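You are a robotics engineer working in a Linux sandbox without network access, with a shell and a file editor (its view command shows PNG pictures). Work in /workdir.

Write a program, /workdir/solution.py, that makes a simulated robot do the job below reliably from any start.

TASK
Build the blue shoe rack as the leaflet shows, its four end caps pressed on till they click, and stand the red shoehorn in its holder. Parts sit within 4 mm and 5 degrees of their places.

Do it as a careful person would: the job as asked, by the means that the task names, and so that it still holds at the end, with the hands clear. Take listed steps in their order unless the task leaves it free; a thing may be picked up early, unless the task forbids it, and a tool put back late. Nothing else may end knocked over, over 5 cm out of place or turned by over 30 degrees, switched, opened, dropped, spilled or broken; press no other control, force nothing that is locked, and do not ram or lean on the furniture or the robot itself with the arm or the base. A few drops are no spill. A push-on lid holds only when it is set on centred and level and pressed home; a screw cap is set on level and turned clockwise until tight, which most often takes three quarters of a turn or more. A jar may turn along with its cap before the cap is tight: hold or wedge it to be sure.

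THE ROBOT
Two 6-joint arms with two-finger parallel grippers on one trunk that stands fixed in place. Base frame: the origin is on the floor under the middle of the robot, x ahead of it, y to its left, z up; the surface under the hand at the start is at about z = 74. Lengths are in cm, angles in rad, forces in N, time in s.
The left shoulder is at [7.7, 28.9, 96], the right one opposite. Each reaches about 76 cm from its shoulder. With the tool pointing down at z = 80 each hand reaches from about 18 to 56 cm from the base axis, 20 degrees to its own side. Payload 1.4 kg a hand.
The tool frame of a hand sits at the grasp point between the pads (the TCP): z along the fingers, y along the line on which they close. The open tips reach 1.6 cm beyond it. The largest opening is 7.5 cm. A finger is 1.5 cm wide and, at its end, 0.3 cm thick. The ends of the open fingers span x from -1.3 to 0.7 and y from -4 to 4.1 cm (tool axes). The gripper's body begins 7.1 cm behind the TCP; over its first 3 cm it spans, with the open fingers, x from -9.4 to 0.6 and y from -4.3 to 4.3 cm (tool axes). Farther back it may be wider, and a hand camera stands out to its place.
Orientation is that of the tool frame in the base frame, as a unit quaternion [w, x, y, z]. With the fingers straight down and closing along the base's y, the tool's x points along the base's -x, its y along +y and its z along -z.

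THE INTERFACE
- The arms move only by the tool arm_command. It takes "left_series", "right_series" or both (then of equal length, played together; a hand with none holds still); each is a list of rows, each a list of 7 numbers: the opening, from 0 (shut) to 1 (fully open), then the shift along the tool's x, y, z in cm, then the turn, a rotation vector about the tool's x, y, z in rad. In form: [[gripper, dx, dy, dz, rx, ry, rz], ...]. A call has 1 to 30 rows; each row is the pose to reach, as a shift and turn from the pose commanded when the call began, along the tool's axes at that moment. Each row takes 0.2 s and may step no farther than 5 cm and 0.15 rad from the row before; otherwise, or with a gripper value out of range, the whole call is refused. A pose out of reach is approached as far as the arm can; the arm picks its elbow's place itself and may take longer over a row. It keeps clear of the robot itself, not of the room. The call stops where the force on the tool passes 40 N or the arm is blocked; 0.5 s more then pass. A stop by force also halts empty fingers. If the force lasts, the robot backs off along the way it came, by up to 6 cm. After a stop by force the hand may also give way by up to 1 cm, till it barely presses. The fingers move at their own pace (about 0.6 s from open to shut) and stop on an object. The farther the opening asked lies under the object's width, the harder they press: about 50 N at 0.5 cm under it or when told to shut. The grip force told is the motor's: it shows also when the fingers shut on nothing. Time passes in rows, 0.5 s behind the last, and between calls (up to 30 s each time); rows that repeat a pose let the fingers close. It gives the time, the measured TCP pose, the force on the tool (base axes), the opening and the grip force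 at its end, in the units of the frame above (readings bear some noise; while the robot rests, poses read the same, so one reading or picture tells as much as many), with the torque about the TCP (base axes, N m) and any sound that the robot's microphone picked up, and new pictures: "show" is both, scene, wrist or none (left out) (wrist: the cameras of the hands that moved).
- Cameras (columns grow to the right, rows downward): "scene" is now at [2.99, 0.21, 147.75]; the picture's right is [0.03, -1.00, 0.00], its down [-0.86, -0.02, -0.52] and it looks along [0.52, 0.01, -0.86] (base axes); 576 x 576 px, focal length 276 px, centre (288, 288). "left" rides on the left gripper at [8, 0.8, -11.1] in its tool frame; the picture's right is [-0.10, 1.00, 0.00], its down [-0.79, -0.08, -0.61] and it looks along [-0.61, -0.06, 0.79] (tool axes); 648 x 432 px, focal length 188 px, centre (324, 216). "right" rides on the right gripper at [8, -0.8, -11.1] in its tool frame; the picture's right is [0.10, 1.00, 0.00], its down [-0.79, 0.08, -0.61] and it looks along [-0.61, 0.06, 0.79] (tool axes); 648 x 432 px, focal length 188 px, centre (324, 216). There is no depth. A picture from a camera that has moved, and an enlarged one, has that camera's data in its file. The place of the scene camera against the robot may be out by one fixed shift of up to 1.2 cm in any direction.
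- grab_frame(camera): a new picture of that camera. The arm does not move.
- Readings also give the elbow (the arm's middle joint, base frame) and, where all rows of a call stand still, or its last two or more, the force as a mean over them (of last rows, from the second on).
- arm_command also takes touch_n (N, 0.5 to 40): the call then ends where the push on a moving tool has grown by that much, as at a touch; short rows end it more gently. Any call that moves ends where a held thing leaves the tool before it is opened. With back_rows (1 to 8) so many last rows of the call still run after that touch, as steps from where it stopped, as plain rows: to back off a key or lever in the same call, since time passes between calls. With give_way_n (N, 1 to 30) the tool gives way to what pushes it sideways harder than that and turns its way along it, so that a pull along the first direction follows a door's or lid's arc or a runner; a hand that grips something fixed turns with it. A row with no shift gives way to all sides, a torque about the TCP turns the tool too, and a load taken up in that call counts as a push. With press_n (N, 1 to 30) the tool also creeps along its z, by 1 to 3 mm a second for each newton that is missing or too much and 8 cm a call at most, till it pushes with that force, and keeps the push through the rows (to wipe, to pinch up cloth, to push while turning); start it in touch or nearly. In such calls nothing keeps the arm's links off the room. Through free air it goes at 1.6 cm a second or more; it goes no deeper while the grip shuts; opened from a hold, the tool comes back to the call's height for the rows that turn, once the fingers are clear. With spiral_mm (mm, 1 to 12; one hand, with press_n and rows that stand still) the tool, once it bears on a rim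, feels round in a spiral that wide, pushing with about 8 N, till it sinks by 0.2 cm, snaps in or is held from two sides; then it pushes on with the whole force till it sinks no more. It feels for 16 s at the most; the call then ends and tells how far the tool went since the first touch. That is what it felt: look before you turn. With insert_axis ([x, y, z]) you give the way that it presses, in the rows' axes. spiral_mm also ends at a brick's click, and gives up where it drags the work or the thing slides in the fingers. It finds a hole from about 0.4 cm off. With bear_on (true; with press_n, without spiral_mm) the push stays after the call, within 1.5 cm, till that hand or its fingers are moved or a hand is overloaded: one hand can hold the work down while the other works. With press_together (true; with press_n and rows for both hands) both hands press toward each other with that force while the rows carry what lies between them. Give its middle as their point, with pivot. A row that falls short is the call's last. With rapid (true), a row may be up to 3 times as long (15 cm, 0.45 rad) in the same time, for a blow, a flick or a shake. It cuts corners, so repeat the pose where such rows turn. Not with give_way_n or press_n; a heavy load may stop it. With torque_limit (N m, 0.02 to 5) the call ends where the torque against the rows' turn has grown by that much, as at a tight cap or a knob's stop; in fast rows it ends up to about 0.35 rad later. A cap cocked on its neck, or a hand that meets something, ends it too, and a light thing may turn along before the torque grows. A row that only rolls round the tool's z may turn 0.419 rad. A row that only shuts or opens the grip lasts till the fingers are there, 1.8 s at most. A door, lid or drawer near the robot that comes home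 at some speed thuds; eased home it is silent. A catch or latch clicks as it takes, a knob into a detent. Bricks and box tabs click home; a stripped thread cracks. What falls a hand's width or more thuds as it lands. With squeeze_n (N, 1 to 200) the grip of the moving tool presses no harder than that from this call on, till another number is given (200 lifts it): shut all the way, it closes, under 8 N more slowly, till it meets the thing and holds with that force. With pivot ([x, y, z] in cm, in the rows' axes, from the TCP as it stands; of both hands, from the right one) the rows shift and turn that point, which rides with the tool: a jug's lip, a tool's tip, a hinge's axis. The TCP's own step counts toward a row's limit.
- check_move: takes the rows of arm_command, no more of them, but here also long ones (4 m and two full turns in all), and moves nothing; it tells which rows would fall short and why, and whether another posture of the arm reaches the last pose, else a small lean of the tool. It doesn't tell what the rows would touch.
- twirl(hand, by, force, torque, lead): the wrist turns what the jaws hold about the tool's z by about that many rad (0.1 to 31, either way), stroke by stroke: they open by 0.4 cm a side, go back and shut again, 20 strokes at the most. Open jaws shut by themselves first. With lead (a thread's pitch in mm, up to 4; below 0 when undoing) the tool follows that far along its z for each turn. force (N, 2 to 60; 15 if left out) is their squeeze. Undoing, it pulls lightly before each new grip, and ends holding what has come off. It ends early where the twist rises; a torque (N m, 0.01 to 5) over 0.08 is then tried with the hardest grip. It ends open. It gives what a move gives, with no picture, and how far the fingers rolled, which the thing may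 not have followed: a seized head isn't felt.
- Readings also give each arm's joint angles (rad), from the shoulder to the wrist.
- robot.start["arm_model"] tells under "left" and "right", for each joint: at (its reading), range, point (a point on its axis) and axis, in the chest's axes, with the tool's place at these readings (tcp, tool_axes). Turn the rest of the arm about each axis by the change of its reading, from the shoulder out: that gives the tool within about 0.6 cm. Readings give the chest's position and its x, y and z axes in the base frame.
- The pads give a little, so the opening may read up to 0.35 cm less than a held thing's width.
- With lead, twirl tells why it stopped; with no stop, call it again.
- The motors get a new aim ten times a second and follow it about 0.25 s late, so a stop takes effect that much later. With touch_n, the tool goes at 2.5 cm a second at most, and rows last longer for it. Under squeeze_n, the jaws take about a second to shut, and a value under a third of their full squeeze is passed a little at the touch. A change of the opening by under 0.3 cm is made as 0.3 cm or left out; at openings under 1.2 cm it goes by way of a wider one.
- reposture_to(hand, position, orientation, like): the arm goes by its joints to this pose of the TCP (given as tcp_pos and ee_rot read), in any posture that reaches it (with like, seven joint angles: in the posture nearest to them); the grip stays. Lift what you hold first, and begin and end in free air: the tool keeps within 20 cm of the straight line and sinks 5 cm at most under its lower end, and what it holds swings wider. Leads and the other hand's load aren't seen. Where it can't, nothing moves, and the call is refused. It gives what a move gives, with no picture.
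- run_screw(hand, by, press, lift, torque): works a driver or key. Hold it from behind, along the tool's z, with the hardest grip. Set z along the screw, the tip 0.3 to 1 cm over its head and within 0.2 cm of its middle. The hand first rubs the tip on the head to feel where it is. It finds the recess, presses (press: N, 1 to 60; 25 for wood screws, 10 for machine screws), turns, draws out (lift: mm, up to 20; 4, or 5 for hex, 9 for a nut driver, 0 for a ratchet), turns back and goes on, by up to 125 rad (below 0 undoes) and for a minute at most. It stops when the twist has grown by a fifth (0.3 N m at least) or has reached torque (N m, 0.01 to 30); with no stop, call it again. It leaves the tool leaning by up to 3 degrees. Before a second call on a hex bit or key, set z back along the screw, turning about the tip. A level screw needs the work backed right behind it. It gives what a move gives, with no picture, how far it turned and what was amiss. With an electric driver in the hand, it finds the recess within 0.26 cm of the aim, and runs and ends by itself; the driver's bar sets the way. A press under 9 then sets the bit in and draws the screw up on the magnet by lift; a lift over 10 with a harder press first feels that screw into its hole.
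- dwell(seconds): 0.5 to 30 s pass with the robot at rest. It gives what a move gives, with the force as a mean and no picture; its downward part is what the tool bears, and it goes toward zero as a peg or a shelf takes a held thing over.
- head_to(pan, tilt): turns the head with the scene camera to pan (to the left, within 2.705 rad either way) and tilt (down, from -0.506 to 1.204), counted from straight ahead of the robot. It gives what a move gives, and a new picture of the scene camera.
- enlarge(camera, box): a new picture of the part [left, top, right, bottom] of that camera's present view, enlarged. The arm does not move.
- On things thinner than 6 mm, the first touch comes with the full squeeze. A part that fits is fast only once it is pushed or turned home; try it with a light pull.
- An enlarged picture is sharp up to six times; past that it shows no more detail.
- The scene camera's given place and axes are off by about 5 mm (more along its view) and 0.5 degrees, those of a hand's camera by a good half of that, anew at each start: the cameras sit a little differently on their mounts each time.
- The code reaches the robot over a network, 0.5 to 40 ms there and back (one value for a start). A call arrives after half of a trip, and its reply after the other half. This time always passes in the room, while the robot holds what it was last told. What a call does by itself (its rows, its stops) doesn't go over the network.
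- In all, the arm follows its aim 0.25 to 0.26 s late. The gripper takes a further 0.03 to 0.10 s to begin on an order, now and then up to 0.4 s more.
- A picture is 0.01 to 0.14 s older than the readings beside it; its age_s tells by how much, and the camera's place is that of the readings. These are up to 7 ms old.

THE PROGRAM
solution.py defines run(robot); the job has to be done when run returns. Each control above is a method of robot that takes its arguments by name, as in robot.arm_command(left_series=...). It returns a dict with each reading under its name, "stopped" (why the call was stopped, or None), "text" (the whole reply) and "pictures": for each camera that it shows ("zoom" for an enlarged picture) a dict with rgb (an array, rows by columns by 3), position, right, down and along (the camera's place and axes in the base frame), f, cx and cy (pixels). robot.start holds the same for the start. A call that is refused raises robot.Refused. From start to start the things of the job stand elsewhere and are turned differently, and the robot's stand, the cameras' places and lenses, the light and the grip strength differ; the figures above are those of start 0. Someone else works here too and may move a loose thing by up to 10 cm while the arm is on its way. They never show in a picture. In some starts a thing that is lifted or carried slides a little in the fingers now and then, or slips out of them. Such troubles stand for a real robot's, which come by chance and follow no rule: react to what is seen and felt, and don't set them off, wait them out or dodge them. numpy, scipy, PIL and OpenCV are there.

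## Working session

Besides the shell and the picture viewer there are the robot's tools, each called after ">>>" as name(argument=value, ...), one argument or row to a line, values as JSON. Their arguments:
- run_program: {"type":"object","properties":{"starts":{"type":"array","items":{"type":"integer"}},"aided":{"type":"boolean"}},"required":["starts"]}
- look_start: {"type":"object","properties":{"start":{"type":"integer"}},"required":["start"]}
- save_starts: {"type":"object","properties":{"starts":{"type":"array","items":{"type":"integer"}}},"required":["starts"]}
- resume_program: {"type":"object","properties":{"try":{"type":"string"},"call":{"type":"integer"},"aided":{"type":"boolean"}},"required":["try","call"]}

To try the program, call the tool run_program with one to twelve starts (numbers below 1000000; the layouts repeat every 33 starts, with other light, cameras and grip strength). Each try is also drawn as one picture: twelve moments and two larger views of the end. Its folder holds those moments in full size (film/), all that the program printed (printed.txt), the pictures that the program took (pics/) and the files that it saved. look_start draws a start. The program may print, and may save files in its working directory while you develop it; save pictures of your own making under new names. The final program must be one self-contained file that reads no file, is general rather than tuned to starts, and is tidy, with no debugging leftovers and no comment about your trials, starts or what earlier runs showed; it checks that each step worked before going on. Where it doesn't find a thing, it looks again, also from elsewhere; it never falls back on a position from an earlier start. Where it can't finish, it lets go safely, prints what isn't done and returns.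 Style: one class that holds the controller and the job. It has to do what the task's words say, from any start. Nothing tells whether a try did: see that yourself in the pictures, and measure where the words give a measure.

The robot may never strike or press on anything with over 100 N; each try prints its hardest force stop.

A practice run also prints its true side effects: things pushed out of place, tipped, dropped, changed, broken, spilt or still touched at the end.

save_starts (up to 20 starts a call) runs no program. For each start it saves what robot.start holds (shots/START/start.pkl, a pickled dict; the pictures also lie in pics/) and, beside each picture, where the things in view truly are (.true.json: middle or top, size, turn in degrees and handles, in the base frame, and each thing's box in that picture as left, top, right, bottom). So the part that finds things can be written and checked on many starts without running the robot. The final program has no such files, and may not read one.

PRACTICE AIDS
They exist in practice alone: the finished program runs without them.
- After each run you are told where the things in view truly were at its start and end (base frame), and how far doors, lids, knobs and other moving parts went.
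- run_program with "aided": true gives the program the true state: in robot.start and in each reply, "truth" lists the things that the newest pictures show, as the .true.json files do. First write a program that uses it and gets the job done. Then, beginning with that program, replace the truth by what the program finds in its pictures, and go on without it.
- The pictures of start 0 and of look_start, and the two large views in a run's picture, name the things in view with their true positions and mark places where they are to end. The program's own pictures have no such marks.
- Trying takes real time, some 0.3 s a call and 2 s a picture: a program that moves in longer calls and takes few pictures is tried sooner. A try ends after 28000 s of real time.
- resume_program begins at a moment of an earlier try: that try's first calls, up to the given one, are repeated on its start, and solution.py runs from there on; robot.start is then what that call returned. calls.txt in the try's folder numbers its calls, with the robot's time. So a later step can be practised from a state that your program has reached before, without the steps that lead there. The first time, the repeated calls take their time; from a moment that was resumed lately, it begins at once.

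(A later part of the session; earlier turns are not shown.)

```bash
cd /workdir && cat src/a_geom.py src/b_shapes.py
```

```text
"""Builds the blue shoe rack of the leaflet and stands the shoehorn in its holder.

Every part is found by fitting its outline to the camera pictures, and is steered to its seat by
what the cameras see. Lengths are in cm, angles in rad, poses are 4 x 4 matrices.
"""
import contextlib
import itertools
import re
from collections import namedtuple

import cv2
import numpy as np
from scipy import ndimage
from scipy.linalg import block_diag
from scipy.sparse import csgraph, csr_matrix
from scipy.spatial import ConvexHull
from scipy.spatial.transform import Rotation

TABLE = 74.0
QUARTER = np.pi / 2
UP = np.array([0.0, 0.0, 1.0])


# ---------------------------------------------------------------- poses

def turn(vector):
    return Rotation.from_rotvec(vector).as_matrix()


def spin(axis, angle):
    """Turns about a coordinate axis, for an array of angles."""
    angle = np.asarray(angle, float)
    R = np.zeros(angle.shape + (3, 3))
    i, j = (axis + 1) % 3, (axis + 2) % 3
    R[..., axis, axis] = 1
    R[..., i, i] = R[..., j, j] = np.cos(angle)
    R[..., j, i], R[..., i, j] = np.sin(angle), -np.sin(angle)
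    return R


def pose(place=(0, 0, 0), axes=np.eye(3)):
    place = np.asarray(place, float)
    T = np.zeros(np.broadcast_shapes(place.shape[:-1], axes.shape[:-2]) + (4, 4))
    T[..., :3, :3], T[..., :3, 3], T[..., 3, 3] = axes, place, 1
    return T


def turned(axis, angle):
    return pose(axes=spin(axis, angle))


def flat(x, y, z, yaw=0.0):
    return pose(np.stack(np.broadcast_arrays(x, y, z), -1), spin(2, yaw))


def inv(T):
    return np.linalg.inv(T)


def apply(T, points):
    """Points in the frame of pose T (or of each of many poses), taken to the frame that T is in."""
    points = np.asarray(points, float)
    return points @ np.swapaxes(T[..., :3, :3], -1, -2) + (T[:3, 3] if T.ndim == 2 else T[..., None, :3, 3])


def step(twist):
    return pose(twist[..., :3], turn(twist[..., 3:]))


def gap(A, B):
    """The shift and turn from pose A to pose B, in A's axes."""
    D = inv(A) @ B
    return np.concatenate([D[..., :3, 3], Rotation.from_matrix(D[..., :3, :3]).as_rotvec()], -1)


def between(A, B, shift, angle):
    """Poses that lead straight from A to B, B included, in steps of at most a shift and an angle."""
    way = gap(A, B)
    count = int(max(size(way[:3]) / shift, size(way[3:]) / angle)) + 1
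    return list(A @ step(np.outer(np.arange(1, count + 1) / count, way)))


def adjoint(T):
    """Takes small shifts and turns of the frame T to the frame that T is in."""
    R = T[:3, :3]
    return np.block([[R, np.cross(T[:3, 3], R.T).T], [np.zeros((3, 3)), R]])


def shifted(T, by):
    return pose(T[..., :3, 3] + by, T[..., :3, :3])


def raised(T, by):
    return shifted(T, np.multiply.outer(by, UP))


def yaw_of(T):
    return np.arctan2(T[..., 1, 0], T[..., 0, 0])


def wrap(angle):
    return (angle + np.pi) % (2 * np.pi) - np.pi


def size(v):
    return np.linalg.norm(v, axis=-1)


def unit(v):
    return np.asarray(v, float) / np.maximum(size(v), 1e-9)[..., None]


def tool(place, yaw=0.0, tilt=0.0):
    """A tool pose with the fingers down, leaning by tilt toward the heading yaw, closing across it."""
    return pose(place, spin(2, yaw) @ spin(1, -np.asarray(tilt)) @ np.diag([-1.0, 1.0, -1.0]))


def degrees(first, last, by):
    return np.radians(np.arange(first, last + by / 2, by))

# ---------------------------------------------------------------- shapes

def corners(low, high):
    return np.array(list(itertools.product(*zip(low, high))), float)


def prism(z0, z1, radius, sides=12):
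    a = np.arange(sides) * 2 * np.pi / sides
    return np.array([[radius * np.cos(t), radius * np.sin(t), z] for z in (z0, z1) for t in a])


def faces(points):
    """The planes that bound the convex hull of the points."""
    return np.unique(np.round(ConvexHull(points).equations, 5), axis=0)


class Shape:
    """A rigid thing: its colour, the edges that pictures show of it, and the blocks that it fills.

    boxes, rods (along z) and solids hide what is behind them; boxes, rods, rings and lines give edges.
    It counts as seen where the share match of its edges is found. It can lie tipped by each of rolls about its y.
    """

    def __init__(self, colour, blocks=(), boxes=(), rods=(), rings=(), lines=(), solids=(), spacing=0.3, match=0.58, rolls=(0,)):
        self.colour, self.spacing, self.match, self.rods, self.rolls = colour, spacing, match, list(rods), rolls
        self.blocks, self.boxes = (np.array(b, float).reshape(-1, 2, 3) for b in (blocks, boxes))
        self.solids = [corners(*box) for box in self.boxes] + [np.array(s, float) for s in solids]
        self.solids += [prism(z0, z1, 0.97 * radius) for z0, z1, radius in rods]
        self.planes = [faces(solid) for solid in self.solids]
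        self.hull = np.vstack(self.solids)
        self.middle = (self.hull.min(0) + self.hull.max(0)) / 2
        self.radius = size(self.hull - self.middle).max()
        found = [self.box_edges(box) for box in self.boxes]
        found += [self.line(*ends) for ends in lines] + [self.ring(*ring) for ring in rings]
        self.edges = np.vstack(found + [np.zeros((0, 6))])
        self.edges = self.edges[np.unique(np.round(self.edges[:, :3], 2), axis=0, return_index=True)[1]]
        self.balls = np.vstack([self.balls_in(*block) for block in self.blocks] + [np.zeros((0, 4))])

    @staticmethod
    def balls_in(low, high):
        """Balls (x, y, z, radius) that fill a block."""
        radius = (high - low).min() / 2
        rows = [np.linspace(a + radius, b - radius, int(np.ceil((b - a - 2 * radius) / max(radius, 1.2) - 1e-6)) + 1)
                for a, b in zip(low, high)]
        return np.array([(*centre, radius) for centre in itertools.product(*rows)])

    def resting(self, roll):
        """The pose in which the shape, tipped by roll, touches the level z = 0."""
        T = turned(1, roll) @ pose(-self.middle * UP)
        return raised(T, -min(apply(T, corners(*block))[:, 2].min() for block in self.blocks))

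    def roll_in(self, T):
        """That of the rolls which comes nearest to the pose T."""
        return min(self.rolls, key=lambda roll: size((spin(1, roll)[2] - T[2, :3]) * [0.1, 0, 1]))

    def weights(self, edges):
        """How much each edge point tells: the few crosswise ones of a slender thing fix where it ends."""
        extent = np.ptp(self.hull, axis=0)
        crosswise = np.abs(edges[:, 3 + extent.argmax()]) < 0.5
        return 1 + crosswise * (extent.max() / np.median(extent) // 6)

    def line(self, a, b):
        a, b = np.array(a, float), np.array(b, float)
        n = max(1, int(np.linalg.norm(b - a) / self.spacing))
        points = a + np.outer((np.arange(n) + 0.5) / n, b - a)
        return np.hstack([points, np.tile(unit(b - a), (n, 1))])

    def ring(self, x, y, z, radius):
        a = np.linspace(0, 2 * np.pi, max(12, int(10 * radius / self.spacing)), endpoint=False)
        return np.stack([x + radius * np.cos(a), y + radius * np.sin(a), z + 0 * a, -np.sin(a), np.cos(a), 0 * a], 1)

    def box_edges(self, box):
        """Those stretches of a box's edges that are edges of the whole shape."""
        found = []
        for a, b in itertools.combinations(corners(*box), 2):
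            if np.count_nonzero(a != b) == 1:
                edge, (u, v) = self.line(a, b), np.eye(3)[a == b] * 0.02
                probes = edge[:, None, None, :3] + np.array([u + v, u - v, v - u, -u - v])[:, None]
                inside = ((probes > self.boxes[:, 0]) & (probes < self.boxes[:, 1])).all(3).any(2)
                found.append(edge[inside.sum(1) % 2 == 1])
        return np.vstack(found)

    def outline(self, eye):
        """Points and directions of all edges, with the rods' flanks as seen from the eye."""
        found, reach, heading = [self.edges], np.hypot(*eye[:2]), np.arctan2(eye[1], eye[0])
        for z0, z1, radius in self.rods:
            for side in (-1, 1) if reach > 1.3 * radius else ():
                a = heading + side * np.arccos(radius / reach)
                x, y = radius * np.cos(a), radius * np.sin(a)
                found.append(self.line((x, y, z0), (x, y, z1)))
        return np.vstack(found)


def notched_bar(x, inward, low, high):
    """The boxes of a bar along y at x whose four notches open upward and toward inward."""
    back, front = sorted((x, x - 1.285 * inward)), sorted((x, x + 1.285 * inward))
    ends = [-11.17] + [y + side * 0.72 for y in NOTCHES for side in (-1, 1)] + [11.17]
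    floor = high - NOTCH_DEPTH
    boxes = [[(back[0], -11.17, low), (back[1], 11.17, high)], [(front[0], -11.17, low), (front[1], 11.17, floor)]]
    return boxes + [[(front[0], a, floor), (front[1], b, high)] for a, b in zip(ends[::2], ends[1::2])]


def rectangle(x0, x1, y0, y1, z):
    loop = [(x0, y0, z), (x1, y0, z), (x1, y1, z), (x0, y1, z)]
    return list(zip(loop, loop[1:] + loop[:1]))


def column(z0, z1, radius):
    return [(-radius, -radius, z0), (radius, radius, z1)]


def chain(points):
    return list(zip(points, points[1:]))


def comb(x):
    """The boxes of one of the two combs in which the rails come."""
    ends = [-12.56] + [y + side * 0.775 for y in TRAY_SLOTS for side in (-1, 1)] + [12.56]
    teeth = [[(x - 0.775, a, 1.35), (x + 0.775, b, 2.08)] for a, b in zip(ends[::2], ends[1::2])]
    return teeth + [[(x - 0.775, -12.56, 0), (x + 0.775, 12.56, 1.35)]]


def horn_shape():
    """A square stem that flares into a thin blade, hollow toward +x. Each slice gives its height, rim and back."""
    slices = [(0, 0.4, 0.89, -0.4, 0.89), (4.93, 0.4, 0.89, -0.4, 0.89), (8.0, 0.43, 1.4, -0.32, 0),
              (11.08, 0.58, 1.82, -0.17, 0), (12.5, 0.64, 1.95, -0.13, 0), (13.66, 0.62, 1.83, -0.1, 0),
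              (14.6, 0.42, 1.43, -0.1, 0), (15.05, 0.14, 0.68, -0.1, 0)]
    rims, backs = ([[(row[k], side * row[k + 1], row[0]) for row in slices] for side in (-1, 1)] for k in (1, 3))
    lines = chain(rims[0] + rims[1][::-1]) + [back[:2] for back in backs] + chain(backs[0][2:])
    solids = [[rail[k] for rail in rims + backs for k in (n, n + 1)] for n in range(len(slices) - 1)]
    return Shape("red", [[(-0.4, -0.89, 0), (0.4, 0.89, 7)], [(-0.3, -1.9, 7), (0.6, 1.9, 15)]],
                 lines=lines + rectangle(-0.4, 0.4, -0.89, 0.89, 0), solids=solids, match=0.45, rolls=(QUARTER, -QUARTER))


def finger_shape(side):
    slices = [(1.65, -0.6, 0.28), (0.3, -1.8, 0.45), (-0.9, -3.0, 0.85), (-5, -9.3, 2.9), (-6.3, -9.3, 2.9)]
    solids = [[(x, side * y, z) for z, back, thick in part for x in (0.7, back) for y in (0, thick)]
              for part in (slices[:3], slices[2:])]
    outline = [(0.99, 1.29, -3.3), (0.61, 0.745, -0.9), (0.78, 0.4, 0.3), (0.65, 0.277, 1.6), (0.65, 0, 1.6),
               (-0.43, 0, 1.6), (-1.62, 0, 0.3), (-2.39, 0, -0.9), (-3.6, 0, -2.8)]
    return Shape("grey", solids=solids, lines=chain([(x, side * y, z) for x, y, z in outline]), spacing=0.12)


NOTCHES = (-6.0, -2.0, 2.0, 6.0)
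SPAN, PITCH, SLOT = 13.5, 9.8, (15.8, -4.0)
FOOT_TOP, FRAME_TOP, NOTCH_DEPTH, FLOOR, STAND_FLOOR = 3.6, 2.6, 1.3, 0.8, 0.6
POST_LENGTH, SHOULDER, RAIL_HALF, RAIL_RADIUS, CAP_HEIGHT = 19.1, 15.0, 13.35, 0.65, 2.08
TRAY_SLOTS = (np.arange(8) - 3.5) * 3.1
STAND_SLOTS = (np.arange(5) - 2) * 4.7
HOLES = [(x, y) for x in (-SPAN, SPAN) for y in (-PITCH, PITCH)]

CROSSBARS = [[(1.285 - SPAN, y - 1.045, 0.09), (SPAN - 1.285, y + 1.045, 1.17)] for y in (-PITCH, PITCH)]
HOLDER = [(SPAN + 1.285, -5.56, 0.09), (16.71, -2.44, 3.52)]
FOOT = Shape("blue", [[(x - 1.3, -11.2, 0), (x + 1.3, 11.2, FOOT_TOP)] for x in (-SPAN, SPAN)] + CROSSBARS + [HOLDER],
             boxes=notched_bar(SPAN, -1, 0.09, 3.57) + notched_bar(-SPAN, 1, 0.09, 3.57) + CROSSBARS + [HOLDER],
             rings=[(x, y, FOOT_TOP, 0.85) for x, y in HOLES],
             lines=rectangle(SLOT[0] - 0.485, SLOT[0] + 0.485, SLOT[1] - 0.985, SLOT[1] + 0.985, 3.54))
FRAME = Shape("blue", [(-1.3, -11.2, 0), (1.3, 11.2, FRAME_TOP)], boxes=notched_bar(0, -1, 0.02, 2.58),
              rings=[(0, y, z, 0.65) for y in (-PITCH, PITCH) for z in (0, FRAME_TOP)], rolls=(0, QUARTER, -QUARTER, np.pi))
RAIL = Shape("grey", column(-RAIL_HALF, RAIL_HALF, RAIL_RADIUS), rods=[(-RAIL_HALF, RAIL_HALF, RAIL_RADIUS)],
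             rings=[(0, 0, z, RAIL_RADIUS) for z in (-RAIL_HALF, RAIL_HALF)], rolls=(QUARTER,))
POST = Shape("grey", [column(0, SHOULDER, 0.78), column(SHOULDER, POST_LENGTH, 0.61)],
             rods=[(0, SHOULDER, 0.78), (SHOULDER, POST_LENGTH - 0.25, 0.61)],
             rings=[(0, 0, 0, 0.78), (0, 0, SHOULDER, 0.78), (0, 0, POST_LENGTH, 0.38)], rolls=(QUARTER,))
CAP = Shape("blue", column(0, CAP_HEIGHT, 1.0), rods=[(0, 1.76, 1.0)], spacing=0.15, rolls=(0, QUARTER, np.pi),
            rings=[(0, 0, 0, 0.66), (0, 0, 0, 1.0), (0, 0, 1.76, 1.0), (0, 0, CAP_HEIGHT, 0.695)],
            solids=[np.vstack([prism(0, 1.76, 0.97), prism(0, CAP_HEIGHT, 0.67)])])
HORN = horn_shape()
TRAY_BARS = [[(-8.725, a, 0), (8.725, b, 0.85)] for a, b in ((-12.56, -11.18), (11.18, 12.56))]
TRAY = Shape("wood", [[(x - 0.775, -12.56, 0), (x + 0.775, 12.56, 2.08)] for x in (-9.5, 9.5)] + TRAY_BARS,
             boxes=comb(-9.5) + comb(9.5) + TRAY_BARS)
STAND_BOX = [(-11.4, -2.4, 0), (11.4, 2.4, 2.97)]
STAND = Shape("wood", STAND_BOX, boxes=STAND_BOX)
LEAFLET = Shape("grey", [(-0.3, -21.5, 0), (15, 21.5, 31)], solids=[corners((0.1, -21.3, 0), (0.4, 21.3, 30.5))],
                lines=chain([(0, -21.3, 0), (0, 21.3, 0), (0, 21.3, 30.5), (0, -21.3, 30.5), (0, -21.3, 0)]))
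HAND = Shape("grey", solids=[corners((-9.4, -4.4, -8.4), (0.8, 4.4, -6.0)), prism(-18, -8, 3.0) - [4.4, 0, 0]])
FINGERS = [finger_shape(side) for side in (-1, 1)]
```

```bash
cd /workdir && cat src/e_find.py src/e_plan.py
```

```text
# ---------------------------------------------------------------- finding things on the table

class Chart:
    """A picture laid out on the table's plane: rows go along x, columns along y."""
    CELL = 0.4
    GRID = np.stack(np.meshgrid(np.arange(16, 92, CELL), np.arange(-70, 66, CELL), indexing="ij"), -1)

    def __init__(self, view, known):
        self.view = view
        self.covered = view.silhouette(known, 0.25)

    def level(self, height):
        return np.dstack([self.GRID, np.full(self.GRID.shape[:2], TABLE + height)])

    def laid_out(self, image, height):
        """The image's values at a height over the table, and where they are free to be seen."""
        pixels, depth = self.view.project(self.level(height))
        free = self.view.shows(pixels) & (depth > 2) & (View.sample(self.covered.astype(np.float32), pixels) < 0.5)
        screened = hidden(self.view.camera.world()[:3, 3], self.level(height).reshape(-1, 3), [], self.view.balls * [1, 1, 1, 0.8])
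        return View.sample(image, pixels), free & ~screened.reshape(free.shape)

    def stencil(self, shape, T):
        """Weights that favour the shape's colour on its footprint and the lack of it a little way off."""
        half = int((size(apply(T, shape.hull)[:, :2]).max() + 3) / self.CELL)
        inside = np.zeros((2 * half + 1,) * 2, np.uint8)
        for block in shape.blocks:
            cells = apply(T, corners(*block))[:, 1::-1] / self.CELL + half
            cv2.fillConvexPoly(inside, cv2.convexHull(np.rint(16 * cells).astype(np.int32)), 1, shift=4)
        away = ndimage.distance_transform_edt(1 - inside) * self.CELL
        around = (away > 1.2) & (away < 2.4)
        return (inside / inside.sum() - around / around.sum()).astype(np.float32)

    def likeness(self, colour, height):
        """How much each cell looks like a thing of a colour. A grey rod has a light streak beside a dark one."""
        tint, free = self.laid_out(self.view.colour(colour), height)
        if colour == "grey":
            streaks = ndimage.white_tophat(tint, 4), ndimage.black_tophat(tint, 5)
            tint = np.minimum(*(ndimage.maximum_filter(streak, 3) for streak in streaks)) / 0.3
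        return np.where(free, np.clip(1.5 * tint - 0.3, 0, 1), 0.15).astype(np.float32)

    def places(self, shape, count, room):
        """The likeliest level poses on the table for a shape to lie in, clear of the blocks of a room."""
        rest, yaws = shape.resting(shape.rolls[0]), [0.0] if shape is CAP else degrees(0, 177, 3)
        tint = self.likeness(shape.colour, apply(rest, shape.middle)[2])
        scores = np.stack([cv2.filter2D(tint, -1, self.stencil(shape, turned(2, yaw) @ rest)) for yaw in yaws])
        berth, least = (2.0, 0.1) if shape.colour == "grey" else (0.5, 0.17)
        best = scores.max(0) * (room.distance(self.level(1)) > berth)
        for _ in range(count):
            cell = np.unravel_index(best.argmax(), best.shape)
            if best[cell] > least:
                place = flat(*self.GRID[cell], TABLE, yaws[scores[:, cell[0], cell[1]].argmax()])
                reach = np.maximum(np.ptp(apply(rest, shape.hull), axis=0)[:2] / 2.5, 1.8)
                best[size((self.GRID - self.GRID[cell]) @ place[:2, :2] / reach) < 1] = 0
                yield place

    def wall(self, start):
        """The dark line in which the table meets a wall to the right of y = start, as a pose on that line."""
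        light, free = self.laid_out(self.view.colour("grey"), 0)
        rows = np.flatnonzero(np.abs(self.GRID[:, 0, 0] - 55) < 28)
        xs, ys = self.GRID[rows, 0, 0] - 45, self.GRID[0, :, 1]
        dip = np.minimum(np.roll(light, 6, 1), np.roll(light, -6, 1)) - ndimage.uniform_filter(light, 3)
        dip = np.where(ndimage.minimum_filter(free, 5), np.tanh(dip / 0.5), 0)
        lines = [(y, yaw) for y in ys[ys < start] for yaw in degrees(-15, 15, 0.5)]
        cells = np.rint((np.array([y + xs * np.tan(yaw) for y, yaw in lines]) - ys[0]) / self.CELL).astype(int)
        scores = dip[rows, cells.clip(0, len(ys) - 1)].mean(1)
        y, yaw = lines[scores.argmax()]
        return flat(45, y, TABLE, yaw)

    def leaflet(self):
        """The rough pose of the largest white sheet, which leans back from the middle of its near edge."""
        light, free = self.laid_out(self.view.colour("grey"), 0)
        ahead = np.abs(self.GRID[..., 1]) < 40
        excess = light - np.median(light[free & ahead & (self.GRID[..., 0] > 45)])
        white = ahead & (excess > 0.55 * np.percentile(excess[free & ahead], 97))
        patches = ndimage.label(ndimage.binary_closing(ndimage.binary_opening(white, np.ones((2, 5))), np.ones((5, 13))))[0]
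        sheet = patches == np.bincount(patches[patches > 0], minlength=1).argmax()
        columns = np.flatnonzero(sheet.any(0))
        xs, ys = self.GRID[sheet.argmax(0)[columns], columns].T
        slope = np.median((xs[20:] - xs[:-20]) / (ys[20:] - ys[:-20]))
        x = np.percentile(xs - slope * ys, 30)
        first, last = ys[np.abs(xs - slope * ys - x) < 3][[0, -1]]
        return flat(x + slope * (first + last) / 2, (first + last) / 2, TABLE, -np.arctan(slope)) @ turned(1, 0.56)


# ---------------------------------------------------------------- grips and paths

def grip(place, heading, tilt, depth, lean=0.0):
    """The tool's pose in the frame of a part whose place lies depth in front of the tool's centre point."""
    return pose(place) @ turned(1, lean) @ tool((0, 0, 0), heading, tilt) @ pose((0, 0, -depth))


def shallow(radius, tilt):
    """The depth of a grip on a lying rod that keeps the finger tips just off the table."""
    return 1.65 - (radius - 0.2 - 0.55 * abs(np.cos(tilt))) / abs(np.sin(tilt))


def rail_grips():
    firm = [(grip((0, 0, z), 0, tilt, 0.6), abs(z) / 3) for z in (-3, 0, 3) for tilt in degrees(50, 130, 10)]
    lying = [(grip((0, 0, z), 0, tilt, shallow(RAIL_RADIUS, tilt)), 6 + abs(z) / 2)
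             for z in (-6, -3, 0, 3, 6) for tilt in degrees(50, 130, 20)]
    return firm + lying


def post_grips():
    firm = [(grip((0, 0, z), 0, np.radians(tilt), 0.3), 4 * (z > SHOULDER))
            for z, tilt in ((17.1, 15), (17.1, 30), (13.6, 28), (13.2, 36), (12.4, 44), (11.5, 51), (11, 58))]
    lying = [(grip((0, 0, z), 0, tilt, shallow(0.78, tilt)), 6 + abs(z - 11) / 2)
             for z in (7, 11, 13.5) for tilt in np.radians([-58, -45, 56, 63, 70, 90, 110, 130])]
    return firm + lying


def frame_grips():
    """Across an upright frame, across one that lies on another face, and by a tooth of one that lies far off."""
    upright = [(grip((0, y, 1.42), heading, tilt, 0.8 + 1.7 * abs(lean), lean), (y / 6) ** 2 + (6 + 8 * abs(lean)) * (lean != 0))
               for y in (-7.8, -4, 0, 4, 7.8) for heading in ACROSS for tilt in degrees(-20, 50, 10)
               for lean in np.radians([-25, -15, 0, 15, 25])]
    tipped = [(grip((0, y, FRAME_TOP / 2), heading, tilt, 1.55, -roll), 12 + (y / 4) ** 2)
              for y in (-7.8, -4, 0, 4, 7.8) for heading in ACROSS for tilt in degrees(-15, 45, 15) for roll in FRAME.rolls[1:]]
    tooth = [(grip((x, y, z), heading, np.radians(tilt), 1.65), 10 + abs(y) / 4) for y in (-4, 0, 4)
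             for x, z, heading, tilt in ((-0.6, 2.05, 0, 45), (-0.55, 2.1, 0, 55), (-0.5, 2.1, 0, 65),
                                         (-1.7, 2.1, np.pi, 45), (-1.6, 2.43, np.pi, 55), (-1.53, 2.68, np.pi, 62))]
    return upright + tipped + tooth


class Kind:
    """A kind of part and how it is handled.

    width    what the fingers close on; they come with the given opening
    depth    how far it is lowered from the mouth of its seat
    grips    tool poses in its frame, each with a cost
    turns    the poses in which it looks the same
    joints   the points at which it meets the rack
    play     how exactly it has to be lined up
    shove    how far the arm may push on against it at the mouth
    caught   how deep it has to be in to be let go
    match    the share of its edges that has to be found while it is held
    release  its pose, from its seat, when the fingers open by spare
    """

    def __init__(self, name, shape, width, opening, depth, grips, turns=np.eye(4)[None], joints=((0, 0, 0),),
                 play=0.12, shove=0.5, caught=0.7, match=0.35, spare=1.0, release=np.eye(4)):
        self.name, self.shape, self.width, self.opening, self.depth = name, shape, width, opening, depth
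        self.grips, self.costs = (np.array(column) for column in zip(*grips))
        self.turns, self.joints, self.rise, self.slack = turns, joints, depth + 2, width + spare
        self.play, self.shove, self.caught, self.match, self.release = play, shove, caught, match, release


ACROSS, LYING, SPINS = (-np.pi / 2, np.pi / 2), turned(1, np.pi / 2), turned(2, degrees(0, 345, 15))
BASES = Kind("foot", FOOT, 2.59, 4.6, 4.5,
             [(grip((x, y, 2.0), heading, tilt, 0.5), abs(y) / 8) for x in (-SPAN, SPAN) for y in (-7.8, 0, 7.8)
              for heading in ACROSS for tilt in degrees(0, 40, 20)])
RAILS = Kind("rail", RAIL, 1.3, 2.7, NOTCH_DEPTH, rail_grips(), np.concatenate([SPINS, turned(0, np.pi) @ SPINS]),
             joints=[(0, 0, -RAIL_HALF), (0, 0, RAIL_HALF)])
POSTS = Kind("post", POST, 1.5, 3.3, FOOT_TOP - FLOOR, post_grips(), SPINS, play=0.07, shove=0.27, caught=1.1)
FRAMES = Kind("side frame", FRAME, 2.59, 3.85, POST_LENGTH - SHOULDER, frame_grips(),
              joints=[(0, -PITCH, 0), (0, PITCH, 0)], caught=1.4, match=0.72)
CAPS = Kind("end cap", CAP, 2.0, 3.8, POST_LENGTH - SHOULDER - FRAME_TOP,
            [(grip((0, 0, 1.15), 0, tilt, 0.95), 0) for tilt in np.radians([0, 10, 20, 30, 38, 44, 50])]
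            + [(grip((0, 0, 1.5), 0, tilt, 1.35), 5) for tilt in np.radians([51, 54.5])]
            + [(grip((0, 0, 1.05), 0, tilt, 1.1), 4) for tilt in degrees(58, 340, 12)], SPINS)
HORNS = Kind("shoehorn", HORN, 0.7, 2.8, FOOT_TOP - FLOOR - 1.4,
             [(grip((0.25, 0, 13.9), heading, tilt, 0.9), 0) for heading in ACROSS for tilt in degrees(-30, 40, 10)],
             play=0.09, shove=0.27, spare=0.65, release=pose((0.02, 0, 1.4)) @ turned(1, 0.055))


class Seat:
    """The place T, in the foot's frame, of a part of a kind. It rests on parts of the kind bearer, or on the foot."""

    def __init__(self, kind, T, bearer=None):
        self.kind, self.T, self.bearer, self.part = kind, T, bearer, None


def leaflet_steps():
    shelf = FLOOR + SHOULDER
    lower, upper = (top - NOTCH_DEPTH + RAIL_RADIUS for top in (FOOT_TOP, shelf + FRAME_TOP))
    return {"lower rails": [Seat(RAILS, pose((0, y, lower)) @ LYING) for y in NOTCHES],
            "posts": [Seat(POSTS, pose((x, y, FLOOR))) for x, y in HOLES],
            "side frames": [Seat(FRAMES, flat(x, 0, shelf, np.pi * (x < 0)), POSTS) for x in (-SPAN, SPAN)],
            "end caps": [Seat(CAPS, pose((x, y, shelf + FRAME_TOP)), POSTS) for x, y in HOLES],
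            "upper rails": [Seat(RAILS, pose((0, y, upper)) @ LYING, FRAMES) for y in NOTCHES],
            "shoehorn": [Seat(HORNS, pose((*SLOT, FLOOR)))]}


BACK_OFF = pose((0, 0, -5.0))


class Room:
    """What an arm has to keep clear of: the table, the blocks of some bodies, and some balls.

    least holds the smallest allowed margin of the joints, gap at the fingers and gap round the arm.
    """
    FAR, ROOMY, TIGHT = 8.0, (0.05, 0.08, 0.5), (0.0, -0.2, -0.2)
    rng = np.random.default_rng(0)

    def __init__(self, bodies, balls=(), least=ROOMY):
        self.least = least
        self.blocks = [(body.world() @ pose(block.mean(0)), (block[1] - block[0]) / 2)
                       for body in bodies for block in body.shape.blocks]
        self.blocks += [(pose(ball[:3]), np.full(3, 0.9 * ball[3])) for ball in balls]

    def distance(self, points):
        """How far points are from the nearest block, up to FAR."""
        cloud = points.reshape(-1, 3).T.astype(np.float32, order="C")
        best = np.full(cloud.shape[1], self.FAR ** 2, np.float32)
        low, high = cloud.min(1, initial=1e3) - self.FAR, cloud.max(1, initial=-1e3) + self.FAR
        for T, half in self.blocks:
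            extent = np.abs(T[:3, :3]) @ half
            if (T[:3, 3] + extent > low).all() and (T[:3, 3] - extent < high).all():
                back = inv(T).astype(np.float32)
                outside = np.abs(back[:3, :3] @ cloud + back[:3, 3:]) - half.astype(np.float32)[:, None]
                best = np.minimum(best, np.square(np.maximum(outside, 0)).sum(0))
        return np.sqrt(best).reshape(points.shape[:-1])

    def gap_to(self, centres, radii):
        """The least gap between each set of balls and the table or a block."""
        return (np.minimum(self.distance(centres), centres[..., 2] - TABLE) - radii).min(-1)

    def clearance(self, arm, q, hand):
        """The least gap round the arm, with the balls hand in its tool's frame, for each set of joint angles."""
        return np.minimum(self.gap_to(*arm.body_balls(q)) - 0.5, self.gap_to(apply(arm.forward(q), hand[:, :3]), hand[:, 3]))

    def strain(self, arm, tools, opening):
        """A cost for each tool pose that grows near the joints' limits and near things, and is infinite at them."""
        costs = np.full(tools.shape[:-2], np.inf)
        near = (tools[..., 2, 2] < -0.3) & (arm.inverse(tools)[1] > -0.25)
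        margin = arm.inverse(arm.read_pose(tools[near]))[1]
        near[near] = margin > self.least[0]
        fingers = arm.finger_balls(opening)
        slack = np.stack([margin[margin > self.least[0]], self.gap_to(apply(tools[near], fingers[:, :3]), fingers[:, 3]),
                          self.gap_to(*arm.body_balls(arm.inverse(tools[near])[0]))], -1)
        slack = (slack - self.least) / (np.array([0.35, 0.6, 3.0]) - self.least)
        costs[near] = np.where(slack.min(1) > 0, 3 * np.square(1 - slack.clip(0, 1)).sum(1), np.inf)
        return costs

    def station(self, arm, kind, tools, opening):
        """The cost of taking or leaving a part with each tool pose: open fingers back off, shut ones rise."""
        costs = self.strain(arm, tools, opening)
        for legs, width in ((tools @ BACK_OFF, opening), (raised(tools, kind.rise), kind.width), (tools, kind.width),
                            (tools @ pose(BACK_OFF[:3, 3] / 2), opening), (raised(tools, kind.rise / 2), kind.width)):
            alive = np.isfinite(costs)
            costs[alive] = np.maximum(costs[alive], self.strain(arm, legs[alive], width))
        return costs + 3 * (1 + tools[..., 2, 2]) + 6 * tools[..., 2, 1] ** 2

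    def stances(self, arm, kind, T, opening, wanted=slice(None)):
        """For each wanted grip on a part at T, the least cost over the part's turns and the tool's pose for it."""
        tools = T @ kind.turns[:, None] @ kind.grips
        costs = np.full(tools.shape[:2], np.inf)
        costs[:, wanted] = self.station(arm, kind, tools[:, wanted], opening)
        return costs.min(0), tools[costs.argmin(0), np.arange(len(kind.grips))]

    def path(self, arm, start, goal, hand, berth):
        """Joint angles between which straight moves lead from start to goal, giving everything a berth, or None."""
        ends = np.array([start, goal])
        gaps = self.clearance(arm, ends, hand)

        def free(q):
            needed = (gaps - 0.2 + 0.12 * size((q[:, None] - ends) * arm.STRIDE)).min(1)
            return self.clearance(arm, q, hand) > np.minimum(needed, berth)

        def open_between(a, b):
            if (a, b) not in known:
                known[a, b] = known[b, a] = free(np.linspace(nodes[a], nodes[b], int(lengths[a, b] / 1.5))).all()
            return known[a, b]

        nodes, known = np.vstack([ends, arm.PARK]), {}
        trials = raised(arm.forward(ends)[:, None], np.array([3.0, 7, 12, 18, 25])).reshape(-1, 4, 4)
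        for spread in (5, 9, 14, 20, 25):
            along = arm.forward(start + self.rng.uniform(-0.3, 1.3, (40, 1)).clip(0, 1) * (goal - start))
            along = along @ step(self.rng.normal(0, spread / 60, (40, 6)) * [0, 0, 0, 1, 1, 1])
            along = shifted(along, spread * self.rng.uniform((-1.5, -1, 0), (0.5, 1, 2), (40, 3)))
            q, margin = arm.inverse(np.concatenate([trials, along]))
            nodes, trials = np.vstack([nodes, q[(margin > 0.15) & free(q)]]), trials[:0]
            lengths = size((nodes[:, None] - nodes) * arm.STRIDE) + 8
            for _ in range(80):
                for pair, passable in known.items():
                    lengths[pair] *= passable
                route = route_to(1, csgraph.dijkstra(csr_matrix(lengths), indices=0, return_predecessors=True)[1])
                if route[0] != 0:
                    break
                if all(open_between(*pair) for pair in chain(route)):
                    return list(nodes[route])
        return None


def route_to(node, predecessors):
    route = [node]
    while predecessors[route[0]] >= 0:
        route.insert(0, predecessors[route[0]])
    return route
```

```bash
cd /workdir && cat src/c_fit.py
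```

```text
# ---------------------------------------------------------------- fitting shapes to pictures

class Body:
    """A pose relative to a parent (or to the room), with the shape that rides on it."""

    def __init__(self, T, shape=None, parent=None, kind=None):
        self.T, self.shape, self.parent, self.kind, self.slots = T, shape, parent, kind, None

    def world(self):
        return self.parent.world() @ self.T if self.parent else self.T

    def middle(self):
        return apply(self.world(), self.shape.middle)

    def hull(self):
        return apply(self.world(), self.shape.hull)

    def lineage(self):
        return [self] + (self.parent.lineage() if self.parent else [])

    def put(self, T, parent=None):
        """Sets the pose in the room, and what the body moves with from now on."""
        self.T, self.parent = inv(parent.world()) @ T if parent else T, parent

    def basis(self):
        """How the pose moves with the body's estimated numbers."""
        return np.eye(6)

    def nudge(self, by):
        self.T = self.T @ step(by)


class Belief:
    """The joint covariance of all that is estimated: the poses of things and cameras, and the arms' errors."""

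    def __init__(self):
        self.P, self.bodies = np.zeros((0, 0)), []

    def add(self, body, spread=(0,) * 6):
        body.slots = len(self.P) + np.arange(len(spread))
        self.P = block_diag(self.P, np.diag(np.square(spread)))
        self.bodies.append(body)
        return body

    def fade(self, slots, kept):
        self.P[slots] *= kept
        self.P[:, slots] *= kept

    def doubt(self, body, spread, frame=None, afresh=False):
        """Adds doubt of three shifts and three turns, in the axes of frame or else level about the body's middle."""
        slots = body.slots[-6:]
        if afresh:
            self.fade(slots, 0)
        A = adjoint(inv(body.world()) @ (pose(body.middle()) if frame is None else frame)) * spread
        self.P[np.ix_(slots, slots)] += A @ A.T

    def attach(self, body, parent):
        """Lets the body, where it is now, move with another parent."""
        M, back = np.eye(len(self.P)), inv(body.world())
        M[body.slots] = 0
        for sign, nodes in ((1, body.lineage()), (-1, parent.lineage() if parent else [])):
            for node in nodes:
                M[np.ix_(body.slots, node.slots)] += sign * adjoint(back @ node.world()) @ node.basis()
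        self.P = M @ self.P @ M.T
        body.put(body.world(), parent)

    def basis(self, bodies):
        G = np.zeros((6 * len(bodies), len(self.P)))
        for k, body in enumerate(bodies):
            G[6 * k:6 * k + 6, body.slots] = body.basis()
        return G

    def update(self, G, spread, offset, information):
        gain = self.P @ G.T
        change = gain @ np.linalg.solve(spread, offset)
        self.P -= gain @ np.linalg.solve(np.eye(len(G)) + information @ spread, information) @ gain.T
        self.P = (self.P + self.P.T) / 2
        for body in self.bodies:
            body.nudge(change[body.slots])


class View:
    """A picture, the body of the camera that took it, and the bodies and balls that may block its sight."""

    def __init__(self, picture, camera, solids=(), balls=np.zeros((0, 4))):
        self.camera, self.solids, self.balls, self.f = camera, list(solids), balls, float(picture["f"])
        self.centre = np.array([picture["cx"], picture["cy"]], float) - 0.5
        self.rgb = cv2.GaussianBlur(np.asarray(picture["rgb"], np.float32), (0, 0), 0.7)
        self.size = np.array(self.rgb.shape[1::-1])
        self.balanced = self.rgb / self.grey_cast()
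        self.maps = {}

    def grey_cast(self):
        pixels = self.rgb[::4, ::4].reshape(-1, 3) + 1
        tint = pixels / pixels.mean(1, keepdims=True)
        grey = (np.ptp(tint, axis=1) < 0.45) & (tint[:, 2] < 1.1) & (pixels.mean(1) > 0.5 * pixels.mean())
        return np.median(tint[grey], axis=0).astype(np.float32) if grey.sum() > 50 else np.ones(3, np.float32)

    def colour(self, name):
        """How much each pixel has of a colour: about 0 for none and 1 for the full colour."""
        if name not in self.maps:
            r, g, b = np.moveaxis(self.balanced, 2, 0)
            total = r + g + b + 25
            if name == "blue":
                self.maps[name] = (b - r) / total / 0.3
            elif name == "red":
                self.maps[name] = (r - 2 * g + b) / total / 0.4
            elif name == "wood":
                self.maps[name] = (np.minimum(r - b, 2.5 * (g - b))) / total / 0.2
            else:
                self.maps[name] = np.log(total) / 0.7
        return self.maps[name]

    def project(self, points):
        local = apply(inv(self.camera.world()), points)
        depth = np.maximum(local[..., 2], 0.5)
        return self.centre + self.f * local[..., :2] / depth[..., None], local[..., 2]

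    def shows(self, pixels, border=3):
        return ((pixels > border) & (pixels < self.size - 1 - border)).all(-1)

    @staticmethod
    def sample(image, pixels):
        grid = np.ascontiguousarray(pixels, np.float32).reshape(len(pixels), -1, 2)
        found = cv2.remap(image, grid, None, cv2.INTER_LINEAR, borderMode=cv2.BORDER_REPLICATE)
        return found.reshape(pixels.shape[:-1] + image.shape[2:])

    def edge_maps(self, name, blur):
        """The strength of a colour's edges for six directions, widened by blur pixels."""
        if (name, blur) not in self.maps:
            image = cv2.GaussianBlur(self.colour(name), (0, 0), max(0.6, 0.3 * blur))
            scale = max(1.0, 0.4 * blur) / 8
            gx, gy = cv2.Sobel(image, cv2.CV_32F, 1, 0, scale=scale), cv2.Sobel(image, cv2.CV_32F, 0, 1, scale=scale)
            size = np.hypot(gx, gy) + 1e-6
            strength = np.tanh(size / 0.1)
            self.maps[name, blur] = np.stack([
                cv2.GaussianBlur(strength * (((gx * np.cos(a) + gy * np.sin(a)) / size) ** 4 - 0.2), (0, 0), blur)
                for a in np.arange(6, dtype=np.float32) * np.float32(np.pi / 6)])
        return self.maps[name, blur]

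    def silhouette(self, bodies, border=0):
        """The pixels that the bodies cover, and those within a border of cm round them."""
        mask = np.zeros(self.rgb.shape[:2], np.uint8)
        for body in bodies:
            for solid in body.shape.solids:
                pixels, depth = self.project(apply(body.world(), solid))
                if depth.min() > 1:
                    outline = cv2.convexHull(np.rint(pixels).astype(np.int32))
                    cv2.fillConvexPoly(mask, outline, 1)
                    cv2.polylines(mask, [outline], True, 1, max(1, int(2 * border * self.f / depth.mean())))
        return mask > 0


def hidden(eye, points, bodies, balls):
    """Which points have one of the balls, or a solid of the bodies, between them and the eye."""
    rays, far = unit(points - eye), size(points - eye)

    def behind(centres, radii):
        along = np.clip(rays @ (centres - eye).T, 0, far[:, None])
        return (size(centres - eye) ** 2 - 2 * along * (rays @ (centres - eye).T) + along ** 2 < radii ** 2).any(1)

    covered = behind(balls[:, :3], balls[:, 3])
    for body in bodies:
        near = np.flatnonzero(behind(body.middle()[None], body.shape.radius) & ~covered)
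        back = inv(body.world())
        start, way = apply(back, eye), (rays[near] * (far[near, None] - 0.12)) @ back[:3, :3].T
        for planes in body.shape.planes if len(near) else ():
            height, slope = planes[:, :3] @ start + planes[:, 3] + 0.002, way @ planes[:, :3].T
            at = -height / np.where(np.abs(slope) < 1e-9, 1e-9, slope)
            covered[near] |= np.where(slope < 0, at, 0).max(1) < np.where(slope >= 0, at, 1).min(1).clip(max=1)
    return covered


class Fit:
    """Moves bodies and cameras, within their doubt, until the targets' edges lie on edges in the pictures."""
    MODEL_ERROR = np.array([0.008, 0.008, 0.008, 0.0004, 0.0004, 0.0004])
    rng = np.random.default_rng(0)

    def __init__(self, belief, views, targets):
        self.belief, self.views, self.targets = belief, views, targets
        nodes = [node for body in targets + [view.camera for view in views] for node in body.lineage()]
        self.free = [node for node in dict.fromkeys(nodes) if node.slots is not None]
        self.prior = [body.T for body in self.free]
        self.basis = belief.basis(self.free)
        self.spread = self.basis @ belief.P @ self.basis.T + np.diag(np.tile(self.MODEL_ERROR ** 2, len(self.free)))
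        self.stiffness, self.information = np.linalg.inv(self.spread), 0 * self.spread
        self.matches = []

    def offset(self):
        return np.concatenate([gap(T, body.T) for T, body in zip(self.prior, self.free)])

    def move(self, by):
        for k, body in enumerate(self.free):
            body.T = body.T @ step(by[6 * k:6 * k + 6])

    def undo(self):
        for T, body in zip(self.prior, self.free):
            body.T = T

    def accept(self):
        offset = self.offset()
        self.undo()
        self.belief.update(self.basis, self.spread, offset, self.information)

    def solve(self, *wanted):
        """Refines the poses, as they are or else after coarse searches, and keeps the best match of the wanted."""
        def outcome():
            away = self.offset()
            score = np.mean([self.share(body, weighted=True) for body in wanted]) + self.share()
            return score - 0.002 * away @ self.stiffness @ away, [body.T for body in self.free], self.information, self.matches

        self.refine()
        best = outcome()
        for alone in [None, *(body for body in wanted if body.parent and body in self.free)] * 2:
            if all(self.share(body, weighted=True) > 0.84 for body in ([alone] if alone else wanted)):
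                continue
            if not alone:
                self.undo()
            self.search(alone).refine()
            best = max(best, outcome(), key=lambda result: result[0])
            _, poses, self.information, self.matches = best
            for body, T in zip(self.free, poses):
                body.T = T
        return self

    def share(self, *bodies, weighted=False, least=12):
        """The share of the visible edge points, of these targets or of all, that lie on an edge in the pictures."""
        sets = [(good, weights ** weighted) for body, weights, good in self.matches if body in bodies or not bodies]
        return sum(good @ weights for good, weights in sets) / max(sum(weights.sum() for _, weights in sets), least)

    def evidence(self):
        """By how much the edge points that are matched outweigh those that are not."""
        return sum(weights @ (good - 0.55) for _, weights, good in self.matches)

    def visible_edges(self, alone=None):
        for view in self.views:
            eye = view.camera.world()[:3, 3]
            for body in [alone] if alone else self.targets:
                T = body.world()
                edges = body.shape.outline(apply(inv(T), eye))
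                pixels, depth = view.project(apply(T, edges[:, :3]))
                edges = edges[view.shows(pixels) & (depth > 2)]
                points = apply(T, edges[:, :3])
                across = size(np.cross(unit(points - eye), edges[:, 3:] @ T[:3, :3].T))
                solids = dict.fromkeys(view.solids + [body]) if view.solids else ()
                edges = edges[~hidden(eye, points, solids, view.balls) & (across > 0.2)]
                if len(edges):
                    yield view, body, edges

    def linearise(self, view, body, edges):
        """Pixels, image normals and depths of edge points, and how the pixels move with the free poses."""
        T, C = body.world(), view.camera.world()
        points = apply(T, edges[:, :3])
        pixels, depth = view.project(points)
        slope = (view.f * C[:3, :2].T - (pixels - view.centre)[:, :, None] * C[:3, 2]) / depth[:, None, None]
        along = unit(np.einsum("nij,nj->ni", slope, edges[:, 3:] @ T[:3, :3].T))
        motion = np.zeros((len(points), 2, len(self.spread)))
        for k, node in enumerate(self.free):
            sign = (node in body.lineage()) - (node in view.camera.lineage())
            if sign:
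                N = node.world()
                lever = np.cross((points - N[:3, 3])[:, None], slope)
                motion[:, :, 6 * k:6 * k + 6] = sign * np.concatenate([slope @ N[:3, :3], lever @ N[:3, :3]], 2)
        return pixels, along[:, ::-1] * [-1, 1], depth, motion

    def search(self, alone=None):
        """A coarse random search over the free poses, or that of one target alone, on ever sharper edge maps."""
        chosen = np.repeat([alone in (None, body) for body in self.free], 6)
        mean, covariance = -self.offset() * chosen, self.spread * np.outer(chosen, chosen)
        for _ in range(6):
            sets = []
            for view, body, edges in self.visible_edges(alone):
                edges = self.rng.permutation(edges)[:200]
                pixels, normals, _, motion = self.linearise(view, body, edges)
                width = np.sqrt(((motion @ covariance) * motion).sum((1, 2)).mean())
                sets.append((view, body.shape, edges, pixels, normals, motion, width))
            if all(width < 2 for *_, width in sets):
                break
            trials = self.rng.multivariate_normal(mean, covariance, 1500, method="eigh").astype(np.float32)
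            trials[0] = 0
            away = trials + self.offset()
            score = -0.3 * ((away @ self.stiffness) * away).sum(1)
            for view, shape, edges, pixels, normals, motion, width in sets:
                blur = 1.5 if width < 7 else 3 if width < 16 else 6
                moves = trials @ motion.reshape(-1, len(mean)).T.astype(np.float32)
                at = np.clip(np.rint(pixels + moves.reshape(len(trials), -1, 2)), 0, view.size - 1).astype(int)
                way = np.rint(np.arctan2(normals[:, 1], normals[:, 0]) / (np.pi / 6)).astype(int) % 6
                score += view.edge_maps(shape.colour, blur)[way, at[..., 1], at[..., 0]] @ shape.weights(edges) * max(1, blur / 2)
            best = trials[np.argsort(-score)[:40]]
            centre = best[:8].mean(0)
            self.move(centre)
            mean, covariance = 0 * mean, 1.5 * (best - centre).T @ (best - centre) / len(best) + 0.02 * covariance
        return self

    @staticmethod
    def nearby_edges(view, colour, pixels, normals, reach):
        """For each point, the offsets along its normal and the strengths of the three best edges."""
        offsets = np.arange(-reach - 1, reach + 1.01, 0.5)
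        grid = pixels[:, None] + offsets[None, :, None] * normals[:, None]
        along = normals[:, None, ::-1] * [-1, 1]
        profile = sum(view.sample(view.rgb, grid + s * along) for s in (-1, 0, 1)) / 3
        change = np.linalg.norm(profile[:, 2:] - profile[:, :-2], axis=2)
        level = np.linalg.norm(profile[:, 1:-1], axis=2) + 40
        left, mid, right = change[:, :-2], change[:, 1:-1], change[:, 2:]
        strength = np.where((mid > left) & (mid >= right) & view.shows(grid[:, 2:-2], 1), mid / level[:, 1:-1], 0)
        if colour != "grey":
            tint = np.clip(4 * view.sample(view.colour(colour), grid) - 0.8, 0, 1)
            farther = np.clip(4 * view.sample(view.colour(colour), 2 * grid - pixels[:, None]) - 0.8, 0, 0.4)
            strength *= np.maximum(ndimage.maximum_filter1d(tint, 9, axis=1)[:, 2:-2], farther.max(1, keepdims=True))
        where = offsets[2:-2] + 0.25 * (left - right) / np.minimum(left - 2 * mid + right, -1e-6)
        best = np.argsort(-strength, axis=1)[:, :3]
        return np.take_along_axis(where, best, 1), np.take_along_axis(strength, best, 1)

    def refine(self):
        for reach in (5, 3, 2.5):
            sets, owners, self.matches = [], [], []
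            for view, body, edges in self.visible_edges():
                owners.append((body, body.shape.weights(edges)))
                pixels, normals, depth, motion = self.linearise(view, body, edges)
                scale = view.f / depth
                wide = reach * max(1.0, np.median(scale) / 20)
                where, strength = self.nearby_edges(view, body.shape.colour, pixels, normals, np.ceil(wide))
                noise = np.hypot(0.4, 0.025 * scale)
                sets.append((np.einsum("ni,nik->nk", normals, motion), where, strength, noise, wide + 0 * noise))
            if not sets:
                break
            J, where, strength, noise, wide = (np.concatenate(column) for column in zip(*sets))
            trust = np.clip((strength - 0.015) / 0.05, 0, 1) * np.sqrt(strength / (strength[:, :1] + 1e-9))
            pull, by = self.stiffness @ self.offset(), np.zeros(len(self.spread))
            for share in (0.5, 0.35, 0.25, 0.15, 0, 0):
                miss = where - (J @ by)[:, None]
                weights = trust / (1 + (miss / np.maximum(1.5 * noise, share * wide)[:, None]) ** 2) ** 2
                pick = weights.argmax(1)[:, None]
                weight = 0.25 * weights.max(1) / noise ** 2
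                self.information = J.T @ (J * weight[:, None])
                wanted = J.T @ (weight * np.take_along_axis(where, pick, 1)[:, 0])
                by = np.linalg.solve(self.information + self.stiffness, wanted - pull)
            self.move(by)
            good = ((np.abs(where - (J @ by)[:, None]) < 2.2 * noise[:, None]) & (strength > 0.025)).any(1)
            good = np.split(good, np.cumsum([len(weights) for _, weights in owners]))
            self.matches = [(*owner, found) for owner, found in zip(owners, good)]
        return self
```

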